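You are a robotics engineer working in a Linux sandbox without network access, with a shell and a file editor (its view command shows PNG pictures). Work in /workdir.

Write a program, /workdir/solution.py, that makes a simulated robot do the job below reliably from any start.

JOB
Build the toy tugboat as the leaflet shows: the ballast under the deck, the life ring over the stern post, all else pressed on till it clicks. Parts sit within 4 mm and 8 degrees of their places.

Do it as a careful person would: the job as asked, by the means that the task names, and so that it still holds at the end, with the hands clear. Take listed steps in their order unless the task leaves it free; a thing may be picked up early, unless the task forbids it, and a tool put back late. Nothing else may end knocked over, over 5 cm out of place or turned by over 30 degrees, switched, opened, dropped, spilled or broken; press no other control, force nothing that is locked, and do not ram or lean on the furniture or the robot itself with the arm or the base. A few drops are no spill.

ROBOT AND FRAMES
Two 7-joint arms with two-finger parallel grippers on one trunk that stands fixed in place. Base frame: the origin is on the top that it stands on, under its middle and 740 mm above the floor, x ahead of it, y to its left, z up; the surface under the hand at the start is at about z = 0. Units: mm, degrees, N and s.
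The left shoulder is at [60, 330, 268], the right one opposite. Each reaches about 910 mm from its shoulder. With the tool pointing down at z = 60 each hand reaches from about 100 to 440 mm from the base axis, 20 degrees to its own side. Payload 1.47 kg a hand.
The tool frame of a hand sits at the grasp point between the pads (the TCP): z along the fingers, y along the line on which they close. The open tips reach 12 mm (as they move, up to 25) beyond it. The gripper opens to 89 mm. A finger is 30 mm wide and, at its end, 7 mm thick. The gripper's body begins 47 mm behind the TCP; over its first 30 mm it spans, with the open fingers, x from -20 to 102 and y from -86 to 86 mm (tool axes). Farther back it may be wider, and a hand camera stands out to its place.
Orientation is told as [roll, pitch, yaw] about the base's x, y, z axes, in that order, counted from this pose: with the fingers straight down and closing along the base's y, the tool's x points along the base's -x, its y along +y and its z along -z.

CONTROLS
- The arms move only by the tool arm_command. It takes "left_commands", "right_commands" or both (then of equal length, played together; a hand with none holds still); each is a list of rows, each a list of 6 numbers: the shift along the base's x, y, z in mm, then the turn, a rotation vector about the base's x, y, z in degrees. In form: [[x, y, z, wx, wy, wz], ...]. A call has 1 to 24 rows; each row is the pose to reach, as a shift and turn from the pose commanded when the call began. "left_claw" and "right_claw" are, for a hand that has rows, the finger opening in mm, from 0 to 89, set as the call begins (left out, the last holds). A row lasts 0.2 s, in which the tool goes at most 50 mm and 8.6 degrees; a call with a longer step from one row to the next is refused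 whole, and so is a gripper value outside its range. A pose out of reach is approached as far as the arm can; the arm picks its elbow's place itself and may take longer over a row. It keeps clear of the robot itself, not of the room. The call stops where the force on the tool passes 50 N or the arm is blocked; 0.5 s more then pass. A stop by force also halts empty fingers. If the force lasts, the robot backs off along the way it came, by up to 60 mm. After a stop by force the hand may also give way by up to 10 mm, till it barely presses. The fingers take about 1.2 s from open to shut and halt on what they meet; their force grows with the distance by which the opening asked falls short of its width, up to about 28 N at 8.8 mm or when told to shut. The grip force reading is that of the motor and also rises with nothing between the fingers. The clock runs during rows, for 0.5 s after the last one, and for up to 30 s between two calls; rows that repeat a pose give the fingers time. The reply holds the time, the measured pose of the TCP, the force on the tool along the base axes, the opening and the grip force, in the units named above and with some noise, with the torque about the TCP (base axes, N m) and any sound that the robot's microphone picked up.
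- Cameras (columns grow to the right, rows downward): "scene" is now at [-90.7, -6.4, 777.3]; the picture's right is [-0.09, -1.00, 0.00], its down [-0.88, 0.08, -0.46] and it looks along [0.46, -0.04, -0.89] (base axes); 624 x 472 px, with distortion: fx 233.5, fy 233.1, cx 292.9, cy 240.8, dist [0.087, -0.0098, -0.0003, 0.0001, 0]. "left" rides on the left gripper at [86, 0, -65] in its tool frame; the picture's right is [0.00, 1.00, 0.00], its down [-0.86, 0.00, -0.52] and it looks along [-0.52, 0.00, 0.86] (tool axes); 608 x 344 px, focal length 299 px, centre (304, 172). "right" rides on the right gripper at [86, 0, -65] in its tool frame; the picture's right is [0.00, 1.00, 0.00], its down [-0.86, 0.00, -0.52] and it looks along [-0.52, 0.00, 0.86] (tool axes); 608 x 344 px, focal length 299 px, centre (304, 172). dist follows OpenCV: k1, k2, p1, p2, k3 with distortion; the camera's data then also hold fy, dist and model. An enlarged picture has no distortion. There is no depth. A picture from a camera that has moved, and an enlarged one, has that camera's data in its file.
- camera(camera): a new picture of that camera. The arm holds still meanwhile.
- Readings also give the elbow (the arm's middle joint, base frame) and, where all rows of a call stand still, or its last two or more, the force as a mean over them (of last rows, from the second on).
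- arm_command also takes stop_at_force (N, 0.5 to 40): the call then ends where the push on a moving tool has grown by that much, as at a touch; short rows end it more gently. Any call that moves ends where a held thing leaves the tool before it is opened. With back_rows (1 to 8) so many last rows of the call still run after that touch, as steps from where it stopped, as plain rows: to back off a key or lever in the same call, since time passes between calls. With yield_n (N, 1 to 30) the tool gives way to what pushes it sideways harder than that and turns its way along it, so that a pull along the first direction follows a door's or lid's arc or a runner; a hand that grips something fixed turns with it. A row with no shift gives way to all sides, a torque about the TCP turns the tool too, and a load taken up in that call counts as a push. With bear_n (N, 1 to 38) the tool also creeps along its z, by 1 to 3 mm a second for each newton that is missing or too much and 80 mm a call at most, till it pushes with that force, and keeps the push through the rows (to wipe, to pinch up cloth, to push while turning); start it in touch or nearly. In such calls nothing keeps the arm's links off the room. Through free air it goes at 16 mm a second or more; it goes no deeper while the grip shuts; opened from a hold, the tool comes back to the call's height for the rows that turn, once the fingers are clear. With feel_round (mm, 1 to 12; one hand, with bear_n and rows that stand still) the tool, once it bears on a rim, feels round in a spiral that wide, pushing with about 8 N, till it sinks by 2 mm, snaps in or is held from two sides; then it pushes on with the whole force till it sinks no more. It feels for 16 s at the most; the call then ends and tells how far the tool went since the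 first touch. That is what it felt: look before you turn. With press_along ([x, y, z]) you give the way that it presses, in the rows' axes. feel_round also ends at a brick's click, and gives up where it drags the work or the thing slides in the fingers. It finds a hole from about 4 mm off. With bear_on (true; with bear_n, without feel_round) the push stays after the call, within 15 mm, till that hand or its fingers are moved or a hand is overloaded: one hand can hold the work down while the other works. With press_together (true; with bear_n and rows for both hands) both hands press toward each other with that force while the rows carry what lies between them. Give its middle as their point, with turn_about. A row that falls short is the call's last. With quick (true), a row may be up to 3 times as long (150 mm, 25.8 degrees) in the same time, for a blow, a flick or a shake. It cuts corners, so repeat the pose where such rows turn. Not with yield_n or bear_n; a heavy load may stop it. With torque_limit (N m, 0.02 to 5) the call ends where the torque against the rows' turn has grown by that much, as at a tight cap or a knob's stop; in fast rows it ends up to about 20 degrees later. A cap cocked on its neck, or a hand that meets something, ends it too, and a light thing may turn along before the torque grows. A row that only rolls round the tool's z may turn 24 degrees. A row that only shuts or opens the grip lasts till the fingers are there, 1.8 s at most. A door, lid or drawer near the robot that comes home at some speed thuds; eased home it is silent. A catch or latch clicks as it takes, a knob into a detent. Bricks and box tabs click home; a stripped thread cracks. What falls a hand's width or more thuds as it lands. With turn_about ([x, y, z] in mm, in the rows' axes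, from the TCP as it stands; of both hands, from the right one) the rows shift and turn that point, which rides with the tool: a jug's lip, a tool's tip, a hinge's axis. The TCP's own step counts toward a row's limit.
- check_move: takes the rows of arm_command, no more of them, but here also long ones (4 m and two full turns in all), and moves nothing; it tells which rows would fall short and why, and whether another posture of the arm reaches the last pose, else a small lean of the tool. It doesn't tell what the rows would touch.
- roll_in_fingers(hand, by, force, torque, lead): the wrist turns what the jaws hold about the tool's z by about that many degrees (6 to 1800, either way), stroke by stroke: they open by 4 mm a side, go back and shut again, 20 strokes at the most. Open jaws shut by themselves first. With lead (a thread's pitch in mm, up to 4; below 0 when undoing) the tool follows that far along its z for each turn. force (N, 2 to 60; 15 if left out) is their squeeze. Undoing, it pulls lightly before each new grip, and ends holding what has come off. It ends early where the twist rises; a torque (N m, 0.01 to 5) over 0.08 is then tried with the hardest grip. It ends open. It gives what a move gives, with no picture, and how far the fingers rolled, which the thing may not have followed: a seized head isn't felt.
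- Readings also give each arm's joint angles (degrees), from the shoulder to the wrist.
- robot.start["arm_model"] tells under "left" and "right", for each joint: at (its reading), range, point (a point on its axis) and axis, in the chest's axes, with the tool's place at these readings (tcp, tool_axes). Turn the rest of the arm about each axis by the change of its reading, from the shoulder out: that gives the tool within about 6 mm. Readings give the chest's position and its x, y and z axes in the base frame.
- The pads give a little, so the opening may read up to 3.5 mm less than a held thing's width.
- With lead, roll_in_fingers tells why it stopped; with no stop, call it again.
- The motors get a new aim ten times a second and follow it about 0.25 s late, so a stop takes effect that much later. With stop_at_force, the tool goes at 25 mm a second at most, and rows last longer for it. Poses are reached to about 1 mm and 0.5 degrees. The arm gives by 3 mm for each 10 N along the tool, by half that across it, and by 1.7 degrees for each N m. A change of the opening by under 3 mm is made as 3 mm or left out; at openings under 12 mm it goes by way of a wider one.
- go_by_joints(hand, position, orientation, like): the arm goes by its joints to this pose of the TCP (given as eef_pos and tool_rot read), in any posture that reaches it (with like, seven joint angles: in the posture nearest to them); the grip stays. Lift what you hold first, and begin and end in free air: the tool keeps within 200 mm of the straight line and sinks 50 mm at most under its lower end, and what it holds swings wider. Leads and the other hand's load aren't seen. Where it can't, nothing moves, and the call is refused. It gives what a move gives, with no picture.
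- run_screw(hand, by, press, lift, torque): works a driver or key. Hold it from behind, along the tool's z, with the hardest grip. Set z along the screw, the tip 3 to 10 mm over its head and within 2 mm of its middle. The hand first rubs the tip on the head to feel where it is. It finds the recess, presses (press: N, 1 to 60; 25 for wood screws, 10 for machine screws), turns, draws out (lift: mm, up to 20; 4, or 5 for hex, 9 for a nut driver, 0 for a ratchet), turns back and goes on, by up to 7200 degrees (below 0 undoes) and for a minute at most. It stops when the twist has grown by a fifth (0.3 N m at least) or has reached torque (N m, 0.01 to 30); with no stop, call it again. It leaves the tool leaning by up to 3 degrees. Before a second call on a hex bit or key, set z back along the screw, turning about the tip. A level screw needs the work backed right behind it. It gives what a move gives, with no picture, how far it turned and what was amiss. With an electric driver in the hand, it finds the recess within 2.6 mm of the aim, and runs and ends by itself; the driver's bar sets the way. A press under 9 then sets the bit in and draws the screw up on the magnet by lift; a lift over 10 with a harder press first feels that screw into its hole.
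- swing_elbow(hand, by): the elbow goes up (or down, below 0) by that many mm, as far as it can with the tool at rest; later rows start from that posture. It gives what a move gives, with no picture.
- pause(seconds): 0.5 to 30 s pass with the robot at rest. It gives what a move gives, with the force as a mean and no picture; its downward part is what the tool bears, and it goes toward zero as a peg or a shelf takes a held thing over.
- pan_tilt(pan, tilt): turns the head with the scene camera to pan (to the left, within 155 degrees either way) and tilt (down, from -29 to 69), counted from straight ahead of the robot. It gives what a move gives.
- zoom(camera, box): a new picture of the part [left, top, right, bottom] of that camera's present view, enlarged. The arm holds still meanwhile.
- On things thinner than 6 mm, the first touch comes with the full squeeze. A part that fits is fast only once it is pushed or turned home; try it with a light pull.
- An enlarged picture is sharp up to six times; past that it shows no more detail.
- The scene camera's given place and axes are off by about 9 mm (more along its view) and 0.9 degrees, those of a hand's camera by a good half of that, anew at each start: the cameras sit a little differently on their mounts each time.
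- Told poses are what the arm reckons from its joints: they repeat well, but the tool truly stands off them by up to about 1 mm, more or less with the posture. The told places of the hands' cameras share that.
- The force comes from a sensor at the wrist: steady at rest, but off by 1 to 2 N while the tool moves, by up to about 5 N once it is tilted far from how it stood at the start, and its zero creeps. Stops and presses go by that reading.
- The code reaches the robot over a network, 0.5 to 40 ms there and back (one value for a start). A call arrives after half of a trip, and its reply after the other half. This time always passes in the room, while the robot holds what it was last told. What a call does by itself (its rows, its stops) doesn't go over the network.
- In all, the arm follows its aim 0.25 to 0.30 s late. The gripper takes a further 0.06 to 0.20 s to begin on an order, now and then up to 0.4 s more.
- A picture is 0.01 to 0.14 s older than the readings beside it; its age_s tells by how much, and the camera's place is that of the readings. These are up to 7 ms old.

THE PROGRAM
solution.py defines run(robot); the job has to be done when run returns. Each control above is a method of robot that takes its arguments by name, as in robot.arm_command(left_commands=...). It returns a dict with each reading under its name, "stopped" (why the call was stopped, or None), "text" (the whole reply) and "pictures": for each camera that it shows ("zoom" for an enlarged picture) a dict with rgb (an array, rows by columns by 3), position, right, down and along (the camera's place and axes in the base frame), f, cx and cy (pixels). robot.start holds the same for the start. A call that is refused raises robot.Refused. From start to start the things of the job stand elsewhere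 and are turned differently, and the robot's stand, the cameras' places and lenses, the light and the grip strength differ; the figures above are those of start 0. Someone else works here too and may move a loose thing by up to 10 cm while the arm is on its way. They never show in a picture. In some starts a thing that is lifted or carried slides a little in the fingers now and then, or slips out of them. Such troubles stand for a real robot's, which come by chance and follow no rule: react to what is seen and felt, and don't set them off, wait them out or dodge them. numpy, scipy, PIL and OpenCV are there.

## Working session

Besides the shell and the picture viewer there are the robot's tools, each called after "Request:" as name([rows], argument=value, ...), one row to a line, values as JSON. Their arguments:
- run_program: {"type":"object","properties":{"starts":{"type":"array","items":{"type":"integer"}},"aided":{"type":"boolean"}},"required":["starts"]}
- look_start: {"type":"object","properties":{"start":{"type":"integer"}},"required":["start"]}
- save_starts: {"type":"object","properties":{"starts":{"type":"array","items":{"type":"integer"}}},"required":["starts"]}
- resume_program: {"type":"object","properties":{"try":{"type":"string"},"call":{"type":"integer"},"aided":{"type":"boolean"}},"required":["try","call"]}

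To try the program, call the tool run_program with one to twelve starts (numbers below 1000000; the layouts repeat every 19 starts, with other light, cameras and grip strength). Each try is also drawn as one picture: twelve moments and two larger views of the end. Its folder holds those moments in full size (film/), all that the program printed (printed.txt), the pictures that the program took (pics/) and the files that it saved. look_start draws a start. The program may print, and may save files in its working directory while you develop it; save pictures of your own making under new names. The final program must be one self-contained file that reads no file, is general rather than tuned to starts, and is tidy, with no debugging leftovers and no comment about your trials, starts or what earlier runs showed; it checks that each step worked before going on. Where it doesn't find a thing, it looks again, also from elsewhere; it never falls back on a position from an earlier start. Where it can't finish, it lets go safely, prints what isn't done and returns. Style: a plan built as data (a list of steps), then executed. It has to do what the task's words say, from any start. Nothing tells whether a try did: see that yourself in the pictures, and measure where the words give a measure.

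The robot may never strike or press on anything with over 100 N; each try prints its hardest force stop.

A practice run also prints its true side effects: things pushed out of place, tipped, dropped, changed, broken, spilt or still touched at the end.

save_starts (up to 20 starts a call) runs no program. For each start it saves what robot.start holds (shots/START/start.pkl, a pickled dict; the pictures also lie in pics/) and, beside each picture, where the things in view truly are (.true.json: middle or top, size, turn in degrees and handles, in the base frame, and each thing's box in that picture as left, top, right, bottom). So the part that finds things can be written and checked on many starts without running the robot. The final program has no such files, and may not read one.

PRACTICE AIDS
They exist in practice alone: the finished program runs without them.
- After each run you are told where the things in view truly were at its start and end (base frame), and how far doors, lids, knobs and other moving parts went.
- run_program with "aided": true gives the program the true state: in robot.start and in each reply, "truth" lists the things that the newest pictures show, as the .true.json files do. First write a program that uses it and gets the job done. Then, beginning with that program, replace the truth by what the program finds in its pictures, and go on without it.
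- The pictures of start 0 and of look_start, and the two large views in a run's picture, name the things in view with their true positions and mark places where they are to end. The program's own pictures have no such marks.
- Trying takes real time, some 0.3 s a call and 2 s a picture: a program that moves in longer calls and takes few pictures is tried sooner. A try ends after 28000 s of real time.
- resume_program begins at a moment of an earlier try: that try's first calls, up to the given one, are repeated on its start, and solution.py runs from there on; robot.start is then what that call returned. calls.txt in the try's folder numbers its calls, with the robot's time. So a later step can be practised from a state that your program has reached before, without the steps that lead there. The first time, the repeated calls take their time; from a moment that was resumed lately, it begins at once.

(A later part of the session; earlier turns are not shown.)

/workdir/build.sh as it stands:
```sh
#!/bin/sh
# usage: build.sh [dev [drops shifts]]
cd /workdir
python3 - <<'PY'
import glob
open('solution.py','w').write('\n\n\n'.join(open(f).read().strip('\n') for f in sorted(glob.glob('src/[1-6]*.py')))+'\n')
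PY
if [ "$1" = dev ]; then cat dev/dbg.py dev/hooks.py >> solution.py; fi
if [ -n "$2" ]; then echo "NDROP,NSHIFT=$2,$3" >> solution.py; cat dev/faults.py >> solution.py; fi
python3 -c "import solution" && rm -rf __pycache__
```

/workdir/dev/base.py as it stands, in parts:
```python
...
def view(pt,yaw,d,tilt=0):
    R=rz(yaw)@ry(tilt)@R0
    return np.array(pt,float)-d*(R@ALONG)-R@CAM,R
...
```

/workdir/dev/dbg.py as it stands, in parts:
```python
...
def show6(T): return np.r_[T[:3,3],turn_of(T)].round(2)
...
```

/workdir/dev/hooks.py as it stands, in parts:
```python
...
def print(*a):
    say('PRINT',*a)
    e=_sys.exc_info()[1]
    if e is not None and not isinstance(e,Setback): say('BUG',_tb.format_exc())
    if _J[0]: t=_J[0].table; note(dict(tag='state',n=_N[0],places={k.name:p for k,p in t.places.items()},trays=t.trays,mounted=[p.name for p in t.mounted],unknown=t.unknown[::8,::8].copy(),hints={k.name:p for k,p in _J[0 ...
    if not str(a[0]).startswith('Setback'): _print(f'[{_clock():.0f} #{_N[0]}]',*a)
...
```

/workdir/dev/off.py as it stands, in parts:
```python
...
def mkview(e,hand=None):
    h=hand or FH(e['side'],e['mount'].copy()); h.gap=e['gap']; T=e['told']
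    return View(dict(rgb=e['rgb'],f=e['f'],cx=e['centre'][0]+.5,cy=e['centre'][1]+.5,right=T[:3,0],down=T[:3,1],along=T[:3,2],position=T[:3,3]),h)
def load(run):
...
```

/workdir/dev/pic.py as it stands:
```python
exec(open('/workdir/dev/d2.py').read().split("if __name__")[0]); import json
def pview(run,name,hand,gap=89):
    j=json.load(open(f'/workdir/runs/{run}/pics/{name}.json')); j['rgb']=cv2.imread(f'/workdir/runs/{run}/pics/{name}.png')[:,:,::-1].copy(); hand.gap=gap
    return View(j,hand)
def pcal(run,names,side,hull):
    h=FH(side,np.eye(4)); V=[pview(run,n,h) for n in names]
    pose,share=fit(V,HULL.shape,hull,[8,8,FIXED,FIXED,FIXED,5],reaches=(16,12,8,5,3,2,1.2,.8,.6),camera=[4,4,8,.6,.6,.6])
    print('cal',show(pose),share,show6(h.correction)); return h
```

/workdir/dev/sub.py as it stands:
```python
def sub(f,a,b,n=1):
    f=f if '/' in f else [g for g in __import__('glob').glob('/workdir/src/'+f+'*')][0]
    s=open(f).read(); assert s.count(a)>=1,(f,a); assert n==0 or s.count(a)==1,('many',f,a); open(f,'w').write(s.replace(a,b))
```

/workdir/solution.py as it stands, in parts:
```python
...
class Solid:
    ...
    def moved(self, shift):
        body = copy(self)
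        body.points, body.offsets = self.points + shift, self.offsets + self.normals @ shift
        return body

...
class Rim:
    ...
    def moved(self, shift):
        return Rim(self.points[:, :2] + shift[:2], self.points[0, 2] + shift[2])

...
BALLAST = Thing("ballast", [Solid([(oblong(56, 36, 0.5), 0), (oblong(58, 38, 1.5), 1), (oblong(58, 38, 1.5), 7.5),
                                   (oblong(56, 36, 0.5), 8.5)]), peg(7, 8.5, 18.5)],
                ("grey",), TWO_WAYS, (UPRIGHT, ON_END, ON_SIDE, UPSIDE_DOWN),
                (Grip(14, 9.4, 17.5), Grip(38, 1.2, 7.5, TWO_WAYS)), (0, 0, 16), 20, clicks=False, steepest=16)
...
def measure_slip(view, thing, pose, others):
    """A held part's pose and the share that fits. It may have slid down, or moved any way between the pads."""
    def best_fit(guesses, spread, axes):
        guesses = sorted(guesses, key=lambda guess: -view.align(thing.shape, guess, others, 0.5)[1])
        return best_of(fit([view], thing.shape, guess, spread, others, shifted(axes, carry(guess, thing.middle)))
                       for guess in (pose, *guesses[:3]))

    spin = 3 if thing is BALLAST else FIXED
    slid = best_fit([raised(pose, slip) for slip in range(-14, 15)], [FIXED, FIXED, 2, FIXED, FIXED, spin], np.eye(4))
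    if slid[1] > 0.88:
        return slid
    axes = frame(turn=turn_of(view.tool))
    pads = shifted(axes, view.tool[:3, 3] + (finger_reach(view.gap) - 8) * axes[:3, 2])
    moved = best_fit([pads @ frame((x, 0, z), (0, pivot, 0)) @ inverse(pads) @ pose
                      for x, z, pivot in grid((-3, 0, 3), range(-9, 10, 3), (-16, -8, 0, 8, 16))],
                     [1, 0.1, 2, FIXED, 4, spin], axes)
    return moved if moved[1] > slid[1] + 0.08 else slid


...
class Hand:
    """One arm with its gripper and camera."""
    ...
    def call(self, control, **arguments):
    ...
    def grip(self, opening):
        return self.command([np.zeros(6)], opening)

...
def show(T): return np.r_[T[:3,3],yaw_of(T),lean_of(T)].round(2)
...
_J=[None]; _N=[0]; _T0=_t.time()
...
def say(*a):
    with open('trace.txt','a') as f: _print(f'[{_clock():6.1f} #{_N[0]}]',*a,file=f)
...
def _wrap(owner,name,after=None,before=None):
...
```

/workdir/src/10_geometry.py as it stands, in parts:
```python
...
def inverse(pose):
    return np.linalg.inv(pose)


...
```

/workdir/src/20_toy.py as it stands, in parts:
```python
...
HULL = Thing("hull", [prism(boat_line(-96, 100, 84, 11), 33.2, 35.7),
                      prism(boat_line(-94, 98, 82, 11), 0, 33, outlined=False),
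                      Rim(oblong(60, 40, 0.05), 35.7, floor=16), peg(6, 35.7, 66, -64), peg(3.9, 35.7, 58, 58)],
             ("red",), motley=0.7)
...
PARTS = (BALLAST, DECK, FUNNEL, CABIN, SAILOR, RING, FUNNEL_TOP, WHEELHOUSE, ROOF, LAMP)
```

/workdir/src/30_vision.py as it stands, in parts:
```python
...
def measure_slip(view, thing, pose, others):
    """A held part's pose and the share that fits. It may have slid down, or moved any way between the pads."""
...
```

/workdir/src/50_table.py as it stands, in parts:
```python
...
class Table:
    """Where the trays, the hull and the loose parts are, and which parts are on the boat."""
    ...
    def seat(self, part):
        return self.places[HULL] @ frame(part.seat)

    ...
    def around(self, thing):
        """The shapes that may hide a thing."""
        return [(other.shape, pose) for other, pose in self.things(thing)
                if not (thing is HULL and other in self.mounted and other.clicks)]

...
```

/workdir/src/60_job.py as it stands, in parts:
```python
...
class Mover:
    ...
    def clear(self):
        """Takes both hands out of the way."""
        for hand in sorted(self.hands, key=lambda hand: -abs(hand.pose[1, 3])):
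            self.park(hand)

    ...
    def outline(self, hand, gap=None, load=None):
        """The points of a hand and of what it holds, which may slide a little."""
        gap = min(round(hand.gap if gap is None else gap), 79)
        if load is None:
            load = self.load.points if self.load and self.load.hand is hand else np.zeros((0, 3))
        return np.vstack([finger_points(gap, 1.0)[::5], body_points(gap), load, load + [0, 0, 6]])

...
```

View /tmp/m.png

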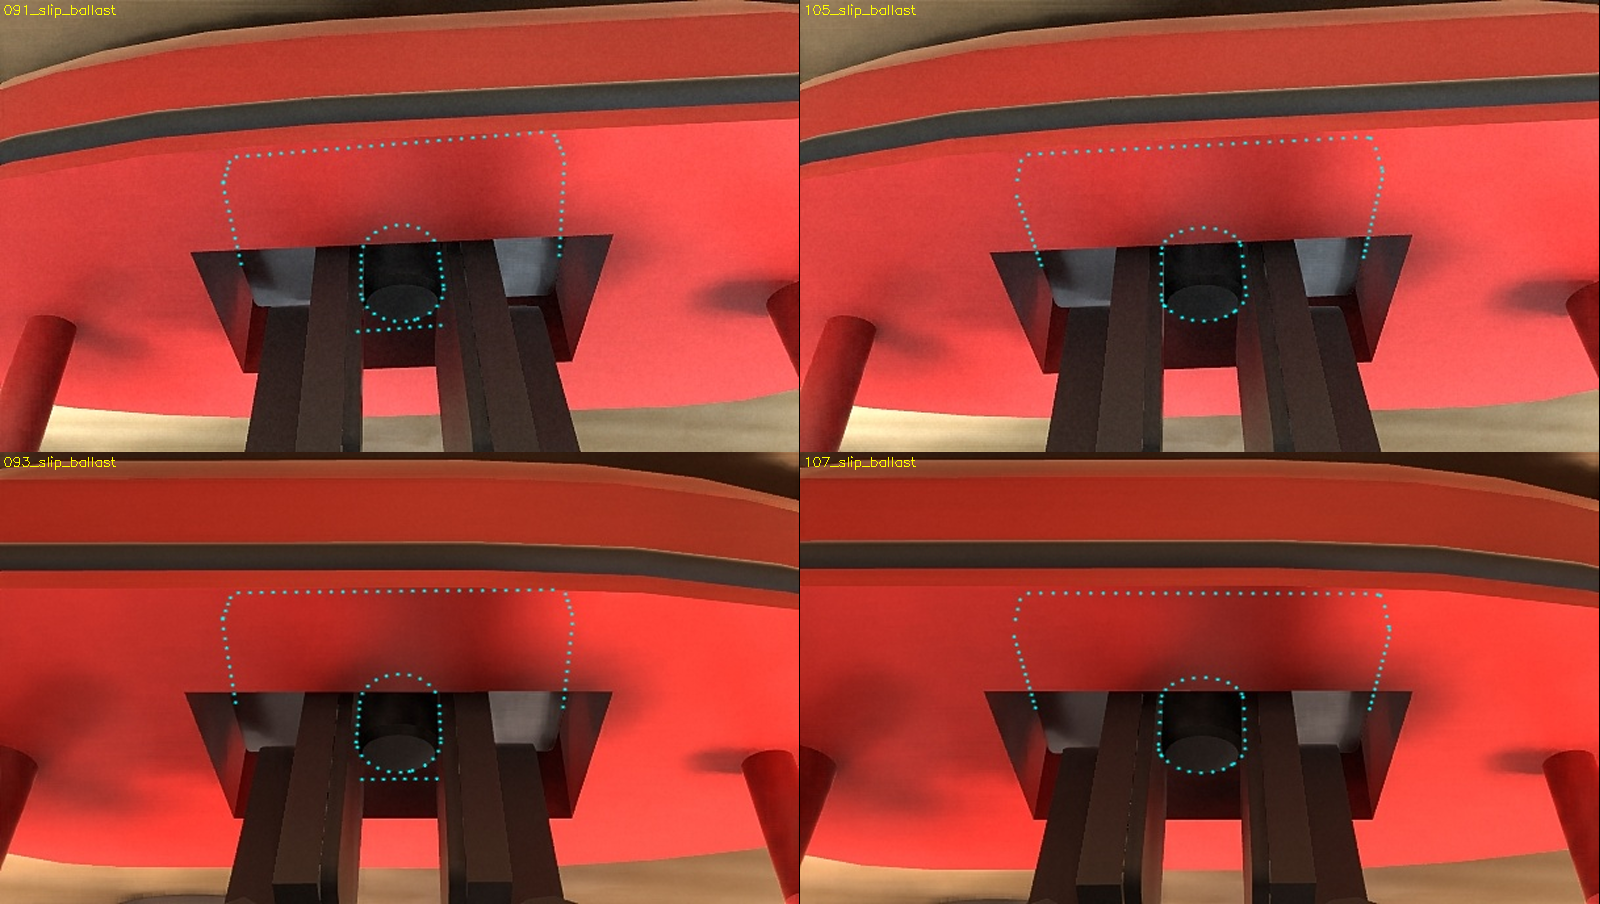

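```bash
cd /workdir && cat > dev/f4.py <<'E'
exec(open('/workdir/dev/pic.py').read()); import os
from multiprocessing import Pool
N={k.name:k for k in (HULL,*PARTS)}
_bo=best_of; R=[]
def best_of(f):
    r=_bo(f); R.append(r); return r
def one(run):
    try: L=load(run)
    except Exception: return ''
    out=[]; hull=None
    for e in L:
        if e['tag']=='hull': hull=e['things'][0][1]
        if e['tag'].startswith('slip') and hull is not None and 'before' in e:
            th=N[e['things'][0][0]]; t=Table(); t.places[HULL]=hull; t.mounted=[N[k] for k in e['mounted']]; v=mkview(e); R.clear(); o=t.around(th)
            p,q=measure_slip(v,th,e['before'],o)
            if len(R)>1 and R[1][1]>R[0][1]+0.05:
                n=[len(v.outline(th.shape,r[0],o)[0]) for r in R]
                out.append(f"{run} #{e['n']} {th.name:10s} h {e['before'][2,3]-th.seat[2]:5.1f} slid {R[0][1]:.2f}/{n[0]} moved {R[1][1]:.2f}/{n[1]} {show6(inverse(e['before'])@R[1][0]).round()} {'TAKEN' if p is R[1][0] else ''}")
    return '\n'.join(out)
runs=[os.path.basename(d) for a in sys.argv[1:] for d in sorted(glob.glob(f'/workdir/runs/{a}_start*'))]
with Pool(4) as p: print('\n'.join(x for x in p.map(one,runs,1) if x))
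E
time timeout 570 python3 dev/f4.py 034 035 026 023
```

```text
034_start203 #166 cabin      h  66.5 slid 0.83/248 moved 0.95/248 [ 1. -0. -1.  0.  1. -0.] TAKEN
034_start203 #229 sailor     h  66.5 slid 0.82/107 moved 0.95/107 [ 2. -0. -2. -0.  1.  0.] TAKEN
034_start203 #318 wheelhouse h  47.5 slid 0.78/204 moved 0.99/204 [ 1. -0. -1.  0.  0. -0.] TAKEN
034_start222 #182 cabin      h  67.0 slid 0.71/248 moved 0.98/248 [ 1.  0. -6.  0.  0. -0.] TAKEN
034_start222 #248 sailor     h  66.7 slid 0.81/108 moved 0.95/108 [ 2. -0. -2.  0.  1. -0.] TAKEN
034_start222 #332 wheelhouse h  47.6 slid 0.84/207 moved 0.95/207 [ 1.  0. -1.  0.  0. -0.] TAKEN
034_start228 #93 ballast    h  -0.2 slid 0.83/41 moved 0.92/39 [ 0.  7. -1. 16. -0.  0.] TAKEN
034_start228 #203 cabin      h  67.3 slid 0.80/250 moved 0.99/250 [-1.  0. -1.  0.  1. -0.] TAKEN
034_start228 #253 sailor     h  66.1 slid 0.87/105 moved 0.95/104 [ 2. -0.  0.  0.  1. -0.] TAKEN
034_start228 #341 wheelhouse h  48.0 slid 0.78/205 moved 0.98/205 [ 1.  0. -1. -0.  1. -0.] TAKEN
034_start252 #206 cabin      h  69.5 slid 0.80/248 moved 0.98/248 [ 2. -0. -1. -0. -1. -0.] TAKEN
034_start252 #260 sailor     h  23.2 slid 0.84/109 moved 0.97/108 [ 2. -0. -3.  0.  1.  0.] TAKEN
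034_start252 #343 wheelhouse h  50.5 slid 0.87/207 moved 0.98/207 [ 1. -0. -2.  0. -0.  0.] TAKEN
034_start254 #191 cabin      h  69.0 slid 0.75/248 moved 0.98/250 [ 1.  0. -1.  0.  0.  0.] TAKEN
034_start254 #253 sailor     h  67.2 slid 0.85/106 moved 0.96/108 [ 3. -0. -3.  0.  1.  0.] TAKEN
034_start254 #338 wheelhouse h  47.5 slid 0.78/201 moved 0.91/204 [ 1.  0. -1.  0. -0.  0.] TAKEN
034_start255 #187 cabin      h  66.8 slid 0.71/248 moved 0.94/248 [ 2. -0. -1. -0. -1.  0.] TAKEN
034_start255 #358 wheelhouse h  48.1 slid 0.78/207 moved 0.94/207 [ 2. -0. -1. -0.  0. -0.] TAKEN
035_start1906 #92 ballast    h  -0.5 slid 0.86/42 moved 0.95/42 [ 0.  3. -2.  0. -0.  2.] TAKEN
035_start1906 #176 cabin      h  69.5 slid 0.80/248 moved 0.94/248 [-2. -0. -1. -0.  1.  0.] TAKEN
035_start1906 #247 sailor     h  22.4 slid 0.83/100 moved 0.99/102 [ 2.  0. -2.  0.  0.  0.] TAKEN
035_start1906 #332 wheelhouse h  47.8 slid 0.84/207 moved 0.90/207 [ 2.  0. -7. -0.  0.  0.] 
035_start1906 #336 wheelhouse h  15.5 slid 0.71/207 moved 0.87/207 [ 2.  0. -1.  0. -1. -0.] TAKEN
035_start1919 #184 cabin      h  66.3 slid 0.88/248 moved 0.98/248 [-1. -0. -1. -0.  0.  0.] TAKEN
035_start1919 #250 sailor     h  66.6 slid 0.87/108 moved 0.96/109 [ 2.  0. -2.  0.  0.  0.] TAKEN
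035_start1919 #334 wheelhouse h  48.1 slid 0.78/207 moved 0.95/207 [ 2. -0. -2. -0. -1. -0.] TAKEN
035_start1920 #194 cabin      h  66.8 slid 0.83/248 moved 0.98/250 [ 2.  0. -1.  0. -1. -0.] TAKEN
035_start1920 #244 sailor     h  66.8 slid 0.86/107 moved 0.98/107 [ 2. -0. -3.  0.  1. -0.] TAKEN
035_start1920 #328 wheelhouse h  47.5 slid 0.83/207 moved 1.00/207 [ 2.  0. -2.  0. -1. -0.] TAKEN
035_start1920 #403 lamp       h  29.3 slid 0.86/74 moved 0.96/74 [-1.  1. -1. -0. -0.  0.] TAKEN
035_start1921 #171 cabin      h  66.8 slid 0.78/248 moved 0.96/248 [ 1.  0. -1. -0.  0.  0.] TAKEN
035_start1921 #212 sailor     h   1.2 slid 0.87/106 moved 0.93/105 [-2. -0. -1.  0. -1.  0.] 
035_start1921 #341 wheelhouse h  47.3 slid 0.80/205 moved 0.89/205 [-1.  0. -1. -0. -0. -0.] TAKEN
035_start233 #142 funnel     h  38.6 slid 0.85/136 moved 0.96/136 [-1.  1. -1.  1.  0.  0.] TAKEN
035_start233 #171 cabin      h  67.0 slid 0.78/248 moved 0.95/250 [ 1. -0. -1.  0. -0.  0.] TAKEN
035_start233 #227 sailor     h  23.0 slid 0.81/108 moved 0.95/108 [ 2.  0. -2. -0.  0.  0.] TAKEN
035_start233 #322 wheelhouse h  50.8 slid 0.79/205 moved 0.87/207 [ 1.  0. -1. -0.  0.  0.] TAKEN
035_start269 #91 ballast    h  -0.2 slid 0.86/44 moved 0.98/40 [ 0.  6. -1. 16. -1.  1.] TAKEN
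035_start269 #355 wheelhouse h  16.4 slid 0.87/191 moved 0.97/192 [ 1.  0. -1.  0. -1.  0.] TAKEN
026_start100 #171 cabin      h  69.7 slid 0.79/248 moved 0.95/248 [ 1.  0. -1.  0. -0. -0.] TAKEN
026_start100 #234 sailor     h  66.5 slid 0.86/107 moved 0.99/107 [ 2.  0. -2.  0.  0.  0.] TAKEN
026_start100 #323 wheelhouse h  50.5 slid 0.84/197 moved 0.97/198 [ 1.  0. -1.  0. -1. -0.] TAKEN
026_start102 #181 cabin      h  69.7 slid 0.88/250 moved 0.96/250 [ 1. -0. -3.  0.  0.  0.] TAKEN
026_start102 #233 sailor     h  66.5 slid 0.88/106 moved 0.97/107 [ 2. -0.  1.  0.  0.  0.] TAKEN
026_start102 #331 wheelhouse h  47.9 slid 0.76/205 moved 0.99/205 [ 1. -0. -2. -0.  0. -0.] TAKEN
026_start106 #168 cabin      h  67.2 slid 0.86/225 moved 0.99/226 [ 2.  0. -1.  0. -1.  0.] TAKEN
026_start106 #305 wheelhouse h  47.6 slid 0.86/175 moved 0.99/176 [ 2.  0. -1.  0. -1. -0.] TAKEN
026_start110 #183 cabin      h  16.2 slid 0.87/212 moved 0.93/213 [-0. -0. -0. -0.  0.  0.] 
026_start110 #280 life ring  h   0.4 slid 0.83/65 moved 1.00/35 [-2. -1. -2. -8. 13.  0.] TAKEN
026_start110 #345 wheelhouse h  48.1 slid 0.72/205 moved 0.89/205 [ 1.  0. -1. -0.  0. -0.] TAKEN
026_start111 #177 deck       h  50.9 slid 0.68/382 moved 0.96/361 [-0. -0. -5.  0.  3.  0.] TAKEN
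026_start111 #231 cabin      h  67.2 slid 0.79/248 moved 0.96/248 [ 1. -0. -1. -0. -1. -0.] TAKEN
026_start111 #281 sailor     h  67.0 slid 0.73/106 moved 1.00/106 [-3. -3. -1. -0.  0.  0.] TAKEN
026_start111 #320 life ring  h  31.2 slid 0.87/76 moved 0.96/77 [-2.  0. -1. -0.  4.  0.] TAKEN
026_start111 #371 wheelhouse h  47.5 slid 0.80/207 moved 0.99/207 [ 2. -0. -2. -0. -1.  0.] TAKEN
026_start113 #186 cabin      h  67.0 slid 0.81/250 moved 0.93/250 [ 1. -0. -1. -0. -0. -0.] TAKEN
026_start113 #190 cabin      h  15.6 slid 0.87/250 moved 0.96/250 [ 0. -0. -0. -0. -1. -0.] TAKEN
026_start113 #240 sailor     h  66.6 slid 0.82/109 moved 0.96/109 [-2.  0. -2.  0. -0. -0.] TAKEN
026_start113 #341 wheelhouse h  47.8 slid 0.83/220 moved 0.90/220 [-1.  0. -1.  0.  0.  0.] 
026_start113 #345 wheelhouse h  15.8 slid 0.77/220 moved 0.85/220 [-1.  0. -1.  0.  0.  0.] 
026_start113 #348 wheelhouse h   1.6 slid 0.78/220 moved 0.84/220 [-1.  0. -1.  0.  0.  0.] 
026_start78 #171 cabin      h  66.6 slid 0.82/248 moved 1.00/248 [ 2. -0. -1.  0. -1. -0.] TAKEN
026_start78 #205 sailor     h  66.9 slid 0.86/107 moved 0.99/107 [-2.  0. -3. -0. -0.  0.] TAKEN
026_start78 #352 wheelhouse h   5.0 slid 0.86/217 moved 0.95/220 [-1. -0. -1. -0.  0. -0.] TAKEN
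026_start78 #411 lamp       h  30.0 slid 0.86/71 moved 0.96/71 [-2. -0. -1. -0.  2.  0.] TAKEN
026_start9 #231 cabin      h  69.1 slid 0.80/248 moved 0.96/243 [ 1. -0. -1. -0. -0. -0.] TAKEN
026_start9 #381 wheelhouse h  47.7 slid 0.68/205 moved 0.94/205 [ 2.  0. -2.  0. -1. -0.] TAKEN
026_start95 #93 ballast    h   0.5 slid 0.62/43 moved 0.69/45 [ 0.  1. -1. -2. -0.  1.] 
026_start95 #248 sailor     h  67.2 slid 0.85/95 moved 1.00/95 [ 2. -0. -2.  0. -0.  0.] TAKEN
023_start76 #190 funnel     h  39.0 slid 0.85/136 moved 0.93/136 [-1. -0. -0.  0. -0. -0.] TAKEN
023_start76 #278 sailor     h  67.0 slid 0.86/107 moved 0.95/107 [ 2.  0. -2.  0.  1.  0.] TAKEN
023_start76 #413 wheelhouse h  47.3 slid 0.86/205 moved 0.96/205 [ 1.  0. -1.  0. -1. -0.] TAKEN
023_start77 #408 ballast    h  -1.9 slid 0.69/52 moved 0.86/42 [ -0.  -5.  -0. -15.  -0.   0.] TAKEN
023_start77 #410 ballast    h  28.8 slid 0.87/120 moved 0.93/121 [-0.  1.  1. -0.  0.  0.] 
023_start77 #422 ballast    h  -1.8 slid 0.70/56 moved 0.80/46 [ -0.  -5.  -0. -15.  -0.   0.] TAKEN
023_start77 #428 ballast    h  67.9 slid 0.87/119 moved 0.94/120 [-0.  1.  1. -0. -0.  0.] 
023_start77 #436 ballast    h  -1.8 slid 0.67/56 moved 0.80/44 [ -0.  -5.  -0. -15.  -0.   0.] TAKEN
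023_start77 #438 ballast    h  29.0 slid 0.86/120 moved 0.93/121 [-0.  1.  1.  0.  0.  0.] 
023_start78 #238 cabin      h  67.3 slid 0.81/248 moved 1.00/248 [ 2. -0. -1.  0. -1.  0.] TAKEN
023_start78 #276 sailor     h  23.1 slid 0.82/107 moved 0.99/107 [-2.  0. -2. -0. -1. -0.] TAKEN
023_start84 #243 cabin      h  66.4 slid 0.83/248 moved 0.96/248 [ 1. -0. -1. -0. -0.  0.] TAKEN
023_start84 #299 sailor     h  66.0 slid 0.79/108 moved 0.98/108 [-2.  0. -3. -0. -0.  0.] TAKEN
023_start84 #338 sailor     h   1.2 slid 0.88/72 moved 1.00/77 [ 4. -0. -2. -0. -1.  0.] TAKEN
023_start84 #622 wheelhouse h  47.4 slid 0.80/204 moved 0.97/204 [ 1. -0. -1. -0.  1. -0.] TAKEN
023_start92 #95 ballast    h  -1.2 slid 0.78/41 moved 0.88/41 [ 0.  1. -0.  2. -0.  0.] TAKEN
023_start93 #251 cabin      h  66.5 slid 0.79/250 moved 0.88/250 [-1. -0. -1.  0. -0.  0.] TAKEN
023_start93 #532 wheelhouse h  47.6 slid 0.79/221 moved 1.00/221 [-0.  1. -2.  0.  0. -0.] TAKEN
023_start95 #457 sailor     h  75.4 slid 0.79/84 moved 0.87/85 [ 4.  0.  4.  0. -3.  0.] TAKEN
023_start95 #518 sailor     h  76.3 slid 0.71/91 moved 0.94/93 [ 0. -0.  1.  1.  4.  0.] TAKEN
023_start95 #602 sailor     h  75.7 slid 0.77/92 moved 0.91/94 [ 1.  1.  2. -1.  1.  0.] TAKEN
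023_start95 #625 sailor     h  75.6 slid 0.67/106 moved 0.82/107 [ 1.  0. -3. -2.  3.  0.] TAKEN
real	4m54.449s
user	9m29.521s
sys	0m1.967s
```

```bash
cd /workdir && cat > /tmp/e.py <<'E'
exec(open('dev/sub.py').read())
sub('30','''    return moved if moved[1] > slid[1] + 0.08 else slid
''','''    shows_enough = len(view.outline(thing.shape, moved[0], others)[0]) > 60
    return moved if shows_enough and moved[1] > slid[1] + 0.08 else slid
''')
E
python3 /tmp/e.py; cat > dev/faults_early.py <<'E'

# ---- early drops (development only)
_FT={}
def _seed(r,s,robot):
    rng=np.random.default_rng(int(robot.start['pictures']['scene']['rgb'].sum()))
    _FT.update(rng=rng,drops={BALLAST,*[PARTS[k] for k in 1+rng.permutation(len(PARTS)-1)[:2]]},now=None)
    say('FAULTS drop',[p.name for p in _FT['drops']])
_wrap(Builder,'__init__',_seed)
def _deliver(j,mount):
    part,rng=j.load.part,_FT['rng']
    if part in _FT['drops']: _FT['drops'].discard(part); _FT['now']=rng.uniform(0.0,0.08)
_wrap(Builder,'deliver',before=_deliver)
_follow=Hand.follow
def _f(h,path,claw=None):
    if _FT.get('now') is None: return _follow(h,path,claw)
    k=max(2,int(_FT['now']*len(path))); _FT['now']=None
    _follow(h,path[:k],claw); say('INJECT drop',_J[0].load.part.name,show(_J[0].load.pose).round())
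    h.grip(h.gap+12); h.call('pause',seconds=0.6); h.grip(0); return False
Hand.follow=_f
E
./build.sh dev && cat dev/faults_early.py >> solution.py && python3 -c "import solution" && rm -rf __pycache__
```

```text
(no output)
```

Request:
run_program(starts=[1906,1919,269,1921,1922,1923], aided=true)

```text
start 1906: the program ran to its end; ended at 1257 s after 927 calls; force stops 0; side effects: none; picture: runs/036_start1906/film.png
truly, at the start (base frame, mm): tugboat hull middle [231.0, -72.0, 33.0], turned 122.0 degrees; ballast block middle [206.0, 275.0, 13.0], turned -88.0 degrees; life ring middle [209.0, 198.0, 9.0], turned -88.0 degrees; tugboat deck middle [288.0, 214.0, 15.0], turned -88.0 degrees; tugboat cabin middle [285.0, -293.0, 20.0], turned -96.0 degrees; wheelhouse middle [277.0, -367.0, 19.0], turned -96.0 degrees; wheelhouse roof middle [270.0, -438.0, 13.0], turned -96.0 degrees; roof lamp middle [189.0, -428.0, 15.0], turned -96.0 degrees; tugboat funnel middle [203.0, -285.0, 29.0], turned -96.0 degrees; funnel top middle [196.0, -357.0, 11.0], turned -96.0 degrees; toy sailor middle [211.0, 138.0, 22.0], turned -88.0 degrees; tugboat leaflet middle [503.0, -145.0, 133.0], turned -93.0 degrees; deck tray middle [251.0, 212.0, 6.0], turned -88.0 degrees
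truly, at the end (base frame, mm): tugboat hull middle [224.0, -76.0, 33.0], turned 125.0 degrees; life ring middle [262.0, -130.0, 50.0], turned -53.0 degrees; tugboat deck middle [226.0, -78.0, 47.0], turned 125.0 degrees; tugboat cabin middle [218.0, -68.0, 61.0], turned -55.0 degrees; wheelhouse middle [218.0, -68.0, 86.0], turned -55.0 degrees; wheelhouse roof middle [218.0, -68.0, 104.0], turned 125.0 degrees; roof lamp middle [213.0, -405.0, 12.0], turned -21.0 degrees; tugboat funnel middle [243.0, -104.0, 70.0], turned -61.0 degrees; funnel top middle [243.0, -104.0, 94.0], turned 14.0 degrees; toy sailor middle [192.0, -30.0, 63.0], turned 123.0 degrees; yellow t-shirt middle [309.0, 450.0, 42.0], its own corners (two of the hem, then the upper outer ends) [[309.0, 523.0, 5.0], [323.0, 450.0, 5.0], [215.0, 396.0, 5.0], [394.0, 499.0, 5.0]], the middle of its top edge [300.0, 370.0, 11.0], 19% lying open; small washing basket middle [310.0, 450.0, 43.0], turned -180.0 degrees
[1257 #927] Gave up at the step 'mount'. Not on the boat: lamp.

start 1919: the program ran to its end; ended at 837 s after 587 calls; force stops 0; side effects: none; picture: runs/036_start1919/film.png
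truly, at the start (base frame, mm): tugboat hull middle [209.0, -58.0, 33.0], turned -85.0 degrees; ballast block middle [194.0, 264.0, 13.0], turned -83.0 degrees; life ring middle [203.0, 188.0, 9.0], turned -83.0 degrees; tugboat deck middle [281.0, 210.0, 15.0], turned -83.0 degrees; tugboat cabin middle [281.0, -298.0, 20.0], turned -92.0 degrees; wheelhouse middle [278.0, -372.0, 19.0], turned -92.0 degrees; wheelhouse roof middle [275.0, -444.0, 13.0], turned -92.0 degrees; roof lamp middle [194.0, -439.0, 15.0], turned -92.0 degrees; tugboat funnel middle [199.0, -295.0, 29.0], turned -92.0 degrees; funnel top middle [196.0, -367.0, 11.0], turned -92.0 degrees; toy sailor middle [211.0, 128.0, 22.0], turned -83.0 degrees; tugboat leaflet middle [482.0, -40.0, 133.0], turned -98.0 degrees; deck tray middle [244.0, 205.0, 6.0], turned -83.0 degrees
truly, at the end (base frame, mm): tugboat hull middle [203.0, -62.0, 33.0], turned -84.0 degrees; life ring middle [197.0, 3.0, 50.0], turned -77.0 degrees; tugboat deck middle [202.0, -59.0, 47.0], turned -84.0 degrees; tugboat cabin middle [204.0, -72.0, 61.0], turned -84.0 degrees; wheelhouse middle [204.0, -72.0, 86.0], turned 96.0 degrees; wheelhouse roof middle [204.0, -72.0, 104.0], turned 96.0 degrees; roof lamp middle [204.0, -72.0, 117.0], turned 19.0 degrees; tugboat funnel middle [199.0, -29.0, 70.0], turned 147.0 degrees; funnel top middle [199.0, -29.0, 94.0], turned 24.0 degrees; toy sailor middle [208.0, -118.0, 63.0], turned -84.0 degrees
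[838 #587] The tugboat is built.

start 269: the program ran to its end; ended at 902 s after 580 calls; force stops 0; side effects: none; picture: runs/036_start269/film.png
truly, at the start (base frame, mm): tugboat hull middle [229.0, -81.0, 33.0], turned 96.0 degrees; ballast block middle [211.0, 270.0, 13.0], turned -91.0 degrees; life ring middle [209.0, 193.0, 9.0], turned -91.0 degrees; tugboat deck middle [289.0, 204.0, 15.0], turned -91.0 degrees; tugboat cabin middle [294.0, -306.0, 20.0], turned -93.0 degrees; wheelhouse middle [289.0, -380.0, 19.0], turned -93.0 degrees; wheelhouse roof middle [285.0, -452.0, 13.0], turned -93.0 degrees; roof lamp middle [203.0, -445.0, 15.0], turned -93.0 degrees; tugboat funnel middle [212.0, -301.0, 29.0], turned -93.0 degrees; funnel top middle [207.0, -373.0, 11.0], turned -93.0 degrees; toy sailor middle [208.0, 133.0, 22.0], turned -91.0 degrees; tugboat leaflet middle [494.0, -56.0, 133.0], turned -90.0 degrees
truly, at the end (base frame, mm): tugboat hull middle [224.0, -87.0, 33.0], turned 96.0 degrees; life ring middle [231.0, -152.0, 50.0], turned -86.0 degrees; tugboat deck middle [225.0, -90.0, 47.0], turned 96.0 degrees; tugboat cabin middle [223.0, -77.0, 61.0], turned -84.0 degrees; wheelhouse middle [223.0, -77.0, 86.0], turned 96.0 degrees; wheelhouse roof middle [223.0, -77.0, 104.0], turned 96.0 degrees; roof lamp middle [223.0, -77.0, 117.0], turned 3.0 degrees; tugboat funnel middle [228.0, -121.0, 70.0], turned -57.0 degrees; funnel top middle [228.0, -121.0, 94.0], turned -27.0 degrees; toy sailor middle [218.0, -31.0, 63.0], turned 95.0 degrees; yellow t-shirt middle [309.0, 449.0, 42.0], its own corners (two of the hem, then the upper outer ends) [[309.0, 523.0, 5.0], [323.0, 450.0, 5.0], [216.0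, 396.0, 5.0], [394.0, 499.0, 5.0]], the middle of its top edge [300.0, 370.0, 11.0], 19% lying open
[902 #580] The tugboat is built.

start 1921: the program ran to its end; ended at 963 s after 652 calls; force stops 0; side effects: none; picture: runs/036_start1921/film.png
truly, at the start (base frame, mm): tugboat hull middle [194.0, -60.0, 33.0], turned 8.0 degrees; ballast block middle [205.0, 312.0, 13.0], turned -92.0 degrees; life ring middle [203.0, 235.0, 9.0], turned -92.0 degrees; tugboat deck middle [283.0, 245.0, 15.0], turned -92.0 degrees; tugboat cabin middle [283.0, -198.0, 20.0], turned -97.0 degrees; wheelhouse middle [274.0, -271.0, 19.0], turned -97.0 degrees; wheelhouse roof middle [266.0, -343.0, 13.0], turned -97.0 degrees; roof lamp middle [185.0, -331.0, 15.0], turned -97.0 degrees; tugboat funnel middle [201.0, -188.0, 29.0], turned -97.0 degrees; funnel top middle [193.0, -259.0, 11.0], turned -97.0 degrees; toy sailor middle [201.0, 175.0, 22.0], turned -92.0 degrees; tugboat leaflet middle [496.0, 70.0, 133.0], turned -92.0 degrees; cabin tray middle [235.0, -264.0, 6.0], turned -97.0 degrees; deck tray middle [245.0, 246.0, 6.0], turned -92.0 degrees
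truly, at the end (base frame, mm): tugboat hull middle [194.0, -60.0, 33.0], turned 10.0 degrees; life ring middle [130.0, -72.0, 50.0], turned -63.0 degrees; tugboat deck middle [192.0, -61.0, 47.0], turned 10.0 degrees; tugboat cabin middle [204.0, -59.0, 61.0], turned 10.0 degrees; wheelhouse middle [204.0, -59.0, 86.0], turned 10.0 degrees; wheelhouse roof middle [204.0, -59.0, 104.0], turned -170.0 degrees; roof lamp middle [204.0, -59.0, 117.0], turned -43.0 degrees; tugboat funnel middle [161.0, -66.0, 70.0], turned -71.0 degrees; funnel top middle [161.0, -66.0, 94.0], turned -72.0 degrees; toy sailor middle [250.0, -51.0, 63.0], turned 8.0 degrees; yellow t-shirt middle [309.0, 550.0, 42.0], its own corners (two of the hem, then the upper outer ends) [[309.0, 623.0, 5.0], [323.0, 550.0, 5.0], [215.0, 496.0, 5.0], [394.0, 599.0, 5.0]], the middle of its top edge [300.0, 470.0, 11.0], 19% lying open; small washing basket middle [310.0, 550.0, 43.0], turned -180.0 degrees
[963 #652] The tugboat is built.

start 1922: the program ran to its end; ended at 1012 s after 687 calls; force stops 0; side effects: none; picture: runs/036_start1922/film.png
truly, at the start (base frame, mm): tugboat hull middle [229.0, -81.0, 33.0], turned 96.0 degrees; ballast block middle [211.0, 270.0, 13.0], turned -91.0 degrees; life ring middle [209.0, 193.0, 9.0], turned -91.0 degrees; tugboat deck middle [289.0, 204.0, 15.0], turned -91.0 degrees; tugboat cabin middle [294.0, -306.0, 20.0], turned -93.0 degrees; wheelhouse middle [289.0, -380.0, 19.0], turned -93.0 degrees; wheelhouse roof middle [285.0, -452.0, 13.0], turned -93.0 degrees; roof lamp middle [203.0, -445.0, 15.0], turned -93.0 degrees; tugboat funnel middle [212.0, -301.0, 29.0], turned -93.0 degrees; funnel top middle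 [207.0, -373.0, 11.0], turned -93.0 degrees; toy sailor middle [208.0, 133.0, 22.0], turned -91.0 degrees; tugboat leaflet middle [494.0, -56.0, 133.0], turned -90.0 degrees
truly, at the end (base frame, mm): tugboat hull middle [228.0, -83.0, 33.0], turned 98.0 degrees; life ring middle [238.0, -149.0, 50.0], turned -83.0 degrees; tugboat deck middle [228.0, -86.0, 47.0], turned 98.0 degrees; tugboat cabin middle [226.0, -74.0, 61.0], turned -82.0 degrees; wheelhouse middle [226.0, -74.0, 86.0], turned 98.0 degrees; wheelhouse roof middle [226.0, -74.0, 104.0], turned 98.0 degrees; roof lamp middle [299.0, -134.0, 8.0], turned 4.0 degrees; tugboat funnel middle [233.0, -117.0, 70.0], turned -56.0 degrees; funnel top middle [233.0, -117.0, 94.0], turned -25.0 degrees; toy sailor middle [220.0, -28.0, 63.0], turned 97.0 degrees; yellow t-shirt middle [309.0, 449.0, 42.0], its own corners (two of the hem, then the upper outer ends) [[309.0, 523.0, 5.0], [323.0, 450.0, 5.0], [216.0, 396.0, 5.0], [394.0, 499.0, 5.0]], the middle of its top edge [300.0, 370.0, 11.0], 19% lying open
[1012 #687] Gave up at the step 'mount'. Not on the boat: lamp.

start 1923: the program ran to its end; ended at 1259 s after 904 calls; force stops 0; side effects: none; picture: runs/036_start1923/film.png
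truly, at the start (base frame, mm): tugboat hull middle [196.0, -100.0, 33.0], turned -83.0 degrees; ballast block middle [194.0, 268.0, 13.0], turned -84.0 degrees; life ring middle [202.0, 192.0, 9.0], turned -84.0 degrees; tugboat deck middle [280.0, 212.0, 15.0], turned -84.0 degrees; tugboat cabin middle [268.0, -277.0, 20.0], turned -84.0 degrees; wheelhouse middle [275.0, -350.0, 19.0], turned -84.0 degrees; wheelhouse roof middle [282.0, -422.0, 13.0], turned -84.0 degrees; roof lamp middle [201.0, -428.0, 15.0], turned -84.0 degrees; tugboat funnel middle [186.0, -285.0, 29.0], turned -84.0 degrees; funnel top middle [193.0, -356.0, 11.0], turned -84.0 degrees; toy sailor middle [208.0, 132.0, 22.0], turned -84.0 degrees; tugboat leaflet middle [484.0, -76.0, 133.0], turned -93.0 degrees; deck tray middle [243.0, 208.0, 6.0], turned -84.0 degrees; cabin tray middle [235.0, -352.0, 6.0], turned -84.0 degrees
truly, at the end (base frame, mm): tugboat hull middle [193.0, -96.0, 33.0], turned -84.0 degrees; life ring middle [186.0, -31.0, 50.0], turned -114.0 degrees; tugboat deck middle [192.0, -93.0, 47.0], turned -84.0 degrees; tugboat cabin middle [194.0, -106.0, 61.0], turned -84.0 degrees; wheelhouse middle [194.0, -106.0, 86.0], turned 96.0 degrees; wheelhouse roof middle [194.0, -106.0, 104.0], turned 96.0 degrees; roof lamp middle [38.0, -527.0, 8.0], turned -68.0 degrees; tugboat funnel middle [189.0, -63.0, 70.0], turned -34.0 degrees; funnel top middle [189.0, -63.0, 94.0], turned 30.0 degrees; toy sailor middle [198.0, -152.0, 63.0], turned -85.0 degrees; yellow t-shirt middle [309.0, 450.0, 42.0], its own corners (two of the hem, then the upper outer ends) [[309.0, 523.0, 5.0], [323.0, 450.0, 5.0], [215.0, 396.0, 5.0], [394.0, 499.0, 5.0]], the middle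 of its top edge [300.0, 370.0, 11.0], 19% lying open
[1259 #904] Gave up at the step 'mount'. Not on the boat: lamp.
```

```bash
cd /workdir; python3 dev/sum.py 036
```

```text
036_start269 901.6s ball:L{drop}<#86 ballast slipped out of fingers.>XR<#119 ballast needs another grasp.>R<#144 ballast slipped out of fingers.>XL(-2) deck:L{drop}<#222 deck slipped out of fingers.>XRbbb! funn:R~bb! cabi:RbbbTbbb! sail:gggRb! life:R ftop:Rb! whee:R{drop}*<#470 wheelhouse slipped out of fingers.>XR~bb! roof:Rb! lamp:Rbb! 
036_start1906 1257.2s ball:L{drop}<#87 ballast slipped out of fingers.>XL<#124 fingers didn't get round ballast.>XLD<#166 ballast slipped out of fingers.>XL deck:Lbb! funn:Rbb! cabi:R~bbbTbbb! sail:gggRb! life:R ftop:Rb! whee:R{drop}*<#439 wheelhouse slipped out of fingers.>XR~bb! roof:Rbbb! R{drop}*<#536 lamp slipped out of fingers.>XR<#560 right hand fell short of its aim.>R<#578 fingers didn't close on lamp as they should.>XR<#612 fingers didn't close on lamp as they should.>XR<#647 fingers didn't close on lamp as they should.>XR<#683 fingers didn't close on lamp as they should.>XDRAG<#718 no hand can take lamp where it lies.>XDRAG<#763 no hand can take lamp where it lies.>XDRAG<#845 no hand can take lamp where it lies.>XDRAG<#924 no hand can take lamp where it lies.><#927 Gave up at step 'mount'. Not on boat: lamp.>
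036_start1919 837.5s ball:L<#75 ballast needs another grasp.>L{drop}*<#105 ballast slipped out of fingers.>XL deck:Lb! funn:R{drop}<#224 funnel slipped out of fingers.>XRDRbbb! cabi:R~bbb! sail:gggR(-2)~~b! life:R ftop:Rb! whee:R<#441 wheelhouse needs another grasp.>R(-2)~bbbTbbb! roof:R{drop}*<#506 roof slipped out of fingers.>XR(-3)bbb! lamp:Rbb! 
036_start1921 963.1s ball:L<#86 ballast slipped out of fingers.>XL{drop}<#129 ballast slipped out of fingers.>XL deck:Lb! funn:Rb! cabi:R<#255 cabin needs another grasp.>R{drop}*<#275 cabin slipped out of fingers.>XLb! sail:gL~b! life:L<#413 fingers didn't get round life ring.>XL ftop:R~b! whee:R{drop}*<#509 wheelhouse slipped out of fingers.>XL~b! roof:R<#571 roof needs another grasp.>RbbbTbbb! lamp:R~b! 
036_start1922 1011.7s ball:L{drop}<#86 ballast slipped out of fingers.>XL deck:L{drop}<#166 deck slipped out of fingers.>XRb! funn:R~b! cabi:R(-2)bbb! sail:gggR(-2)~b! life:R ftop:Rb! whee:R~bbb! roof:R~bb! R{drop}*<#465 lamp slipped out of fingers.>XL<#498 fingers didn't close on lamp as they should.>XR<#531 fingers didn't get round lamp.>XR<#574 right hand fell short of its aim.><#588 there was no way on with lamp.><#592 right hand fell short of its aim.>XR<#636 right hand fell short of its aim.>*<#651 there was no way on with lamp.><#655 right hand fell short of its aim.>XDRAG<#684 no hand can take lamp where it lies.><#687 Gave up at step 'mount'. Not on boat: lamp.>
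036_start1923 1259.4s ball:L{drop}*<#88 ballast slipped out of fingers.>XL deck:L~b! funn:Rb! cabi:R<#221 cabin needs another grasp.>R~b! sail:gggR(-2)~b! life:R{drop}*<#322 life ring slipped out of fingers.>XL ftop:R(4)~b! whee:R~bbb! roof:Rbb! R{drop}*<#486 lamp slipped out of fingers.>X<#541 lamp is nowhere to be seen.><#585 lamp is nowhere to be seen.><#628 lamp is nowhere to be seen.><#672 lamp is nowhere to be seen.><#715 lamp is nowhere to be seen.>X<#770 lamp is nowhere to be seen.><#813 lamp is nowhere to be seen.><#857 lamp is nowhere to be seen.><#901 lamp is nowhere to be seen.><#904 Gave up at step 'mount'. Not on boat: lamp.>
```

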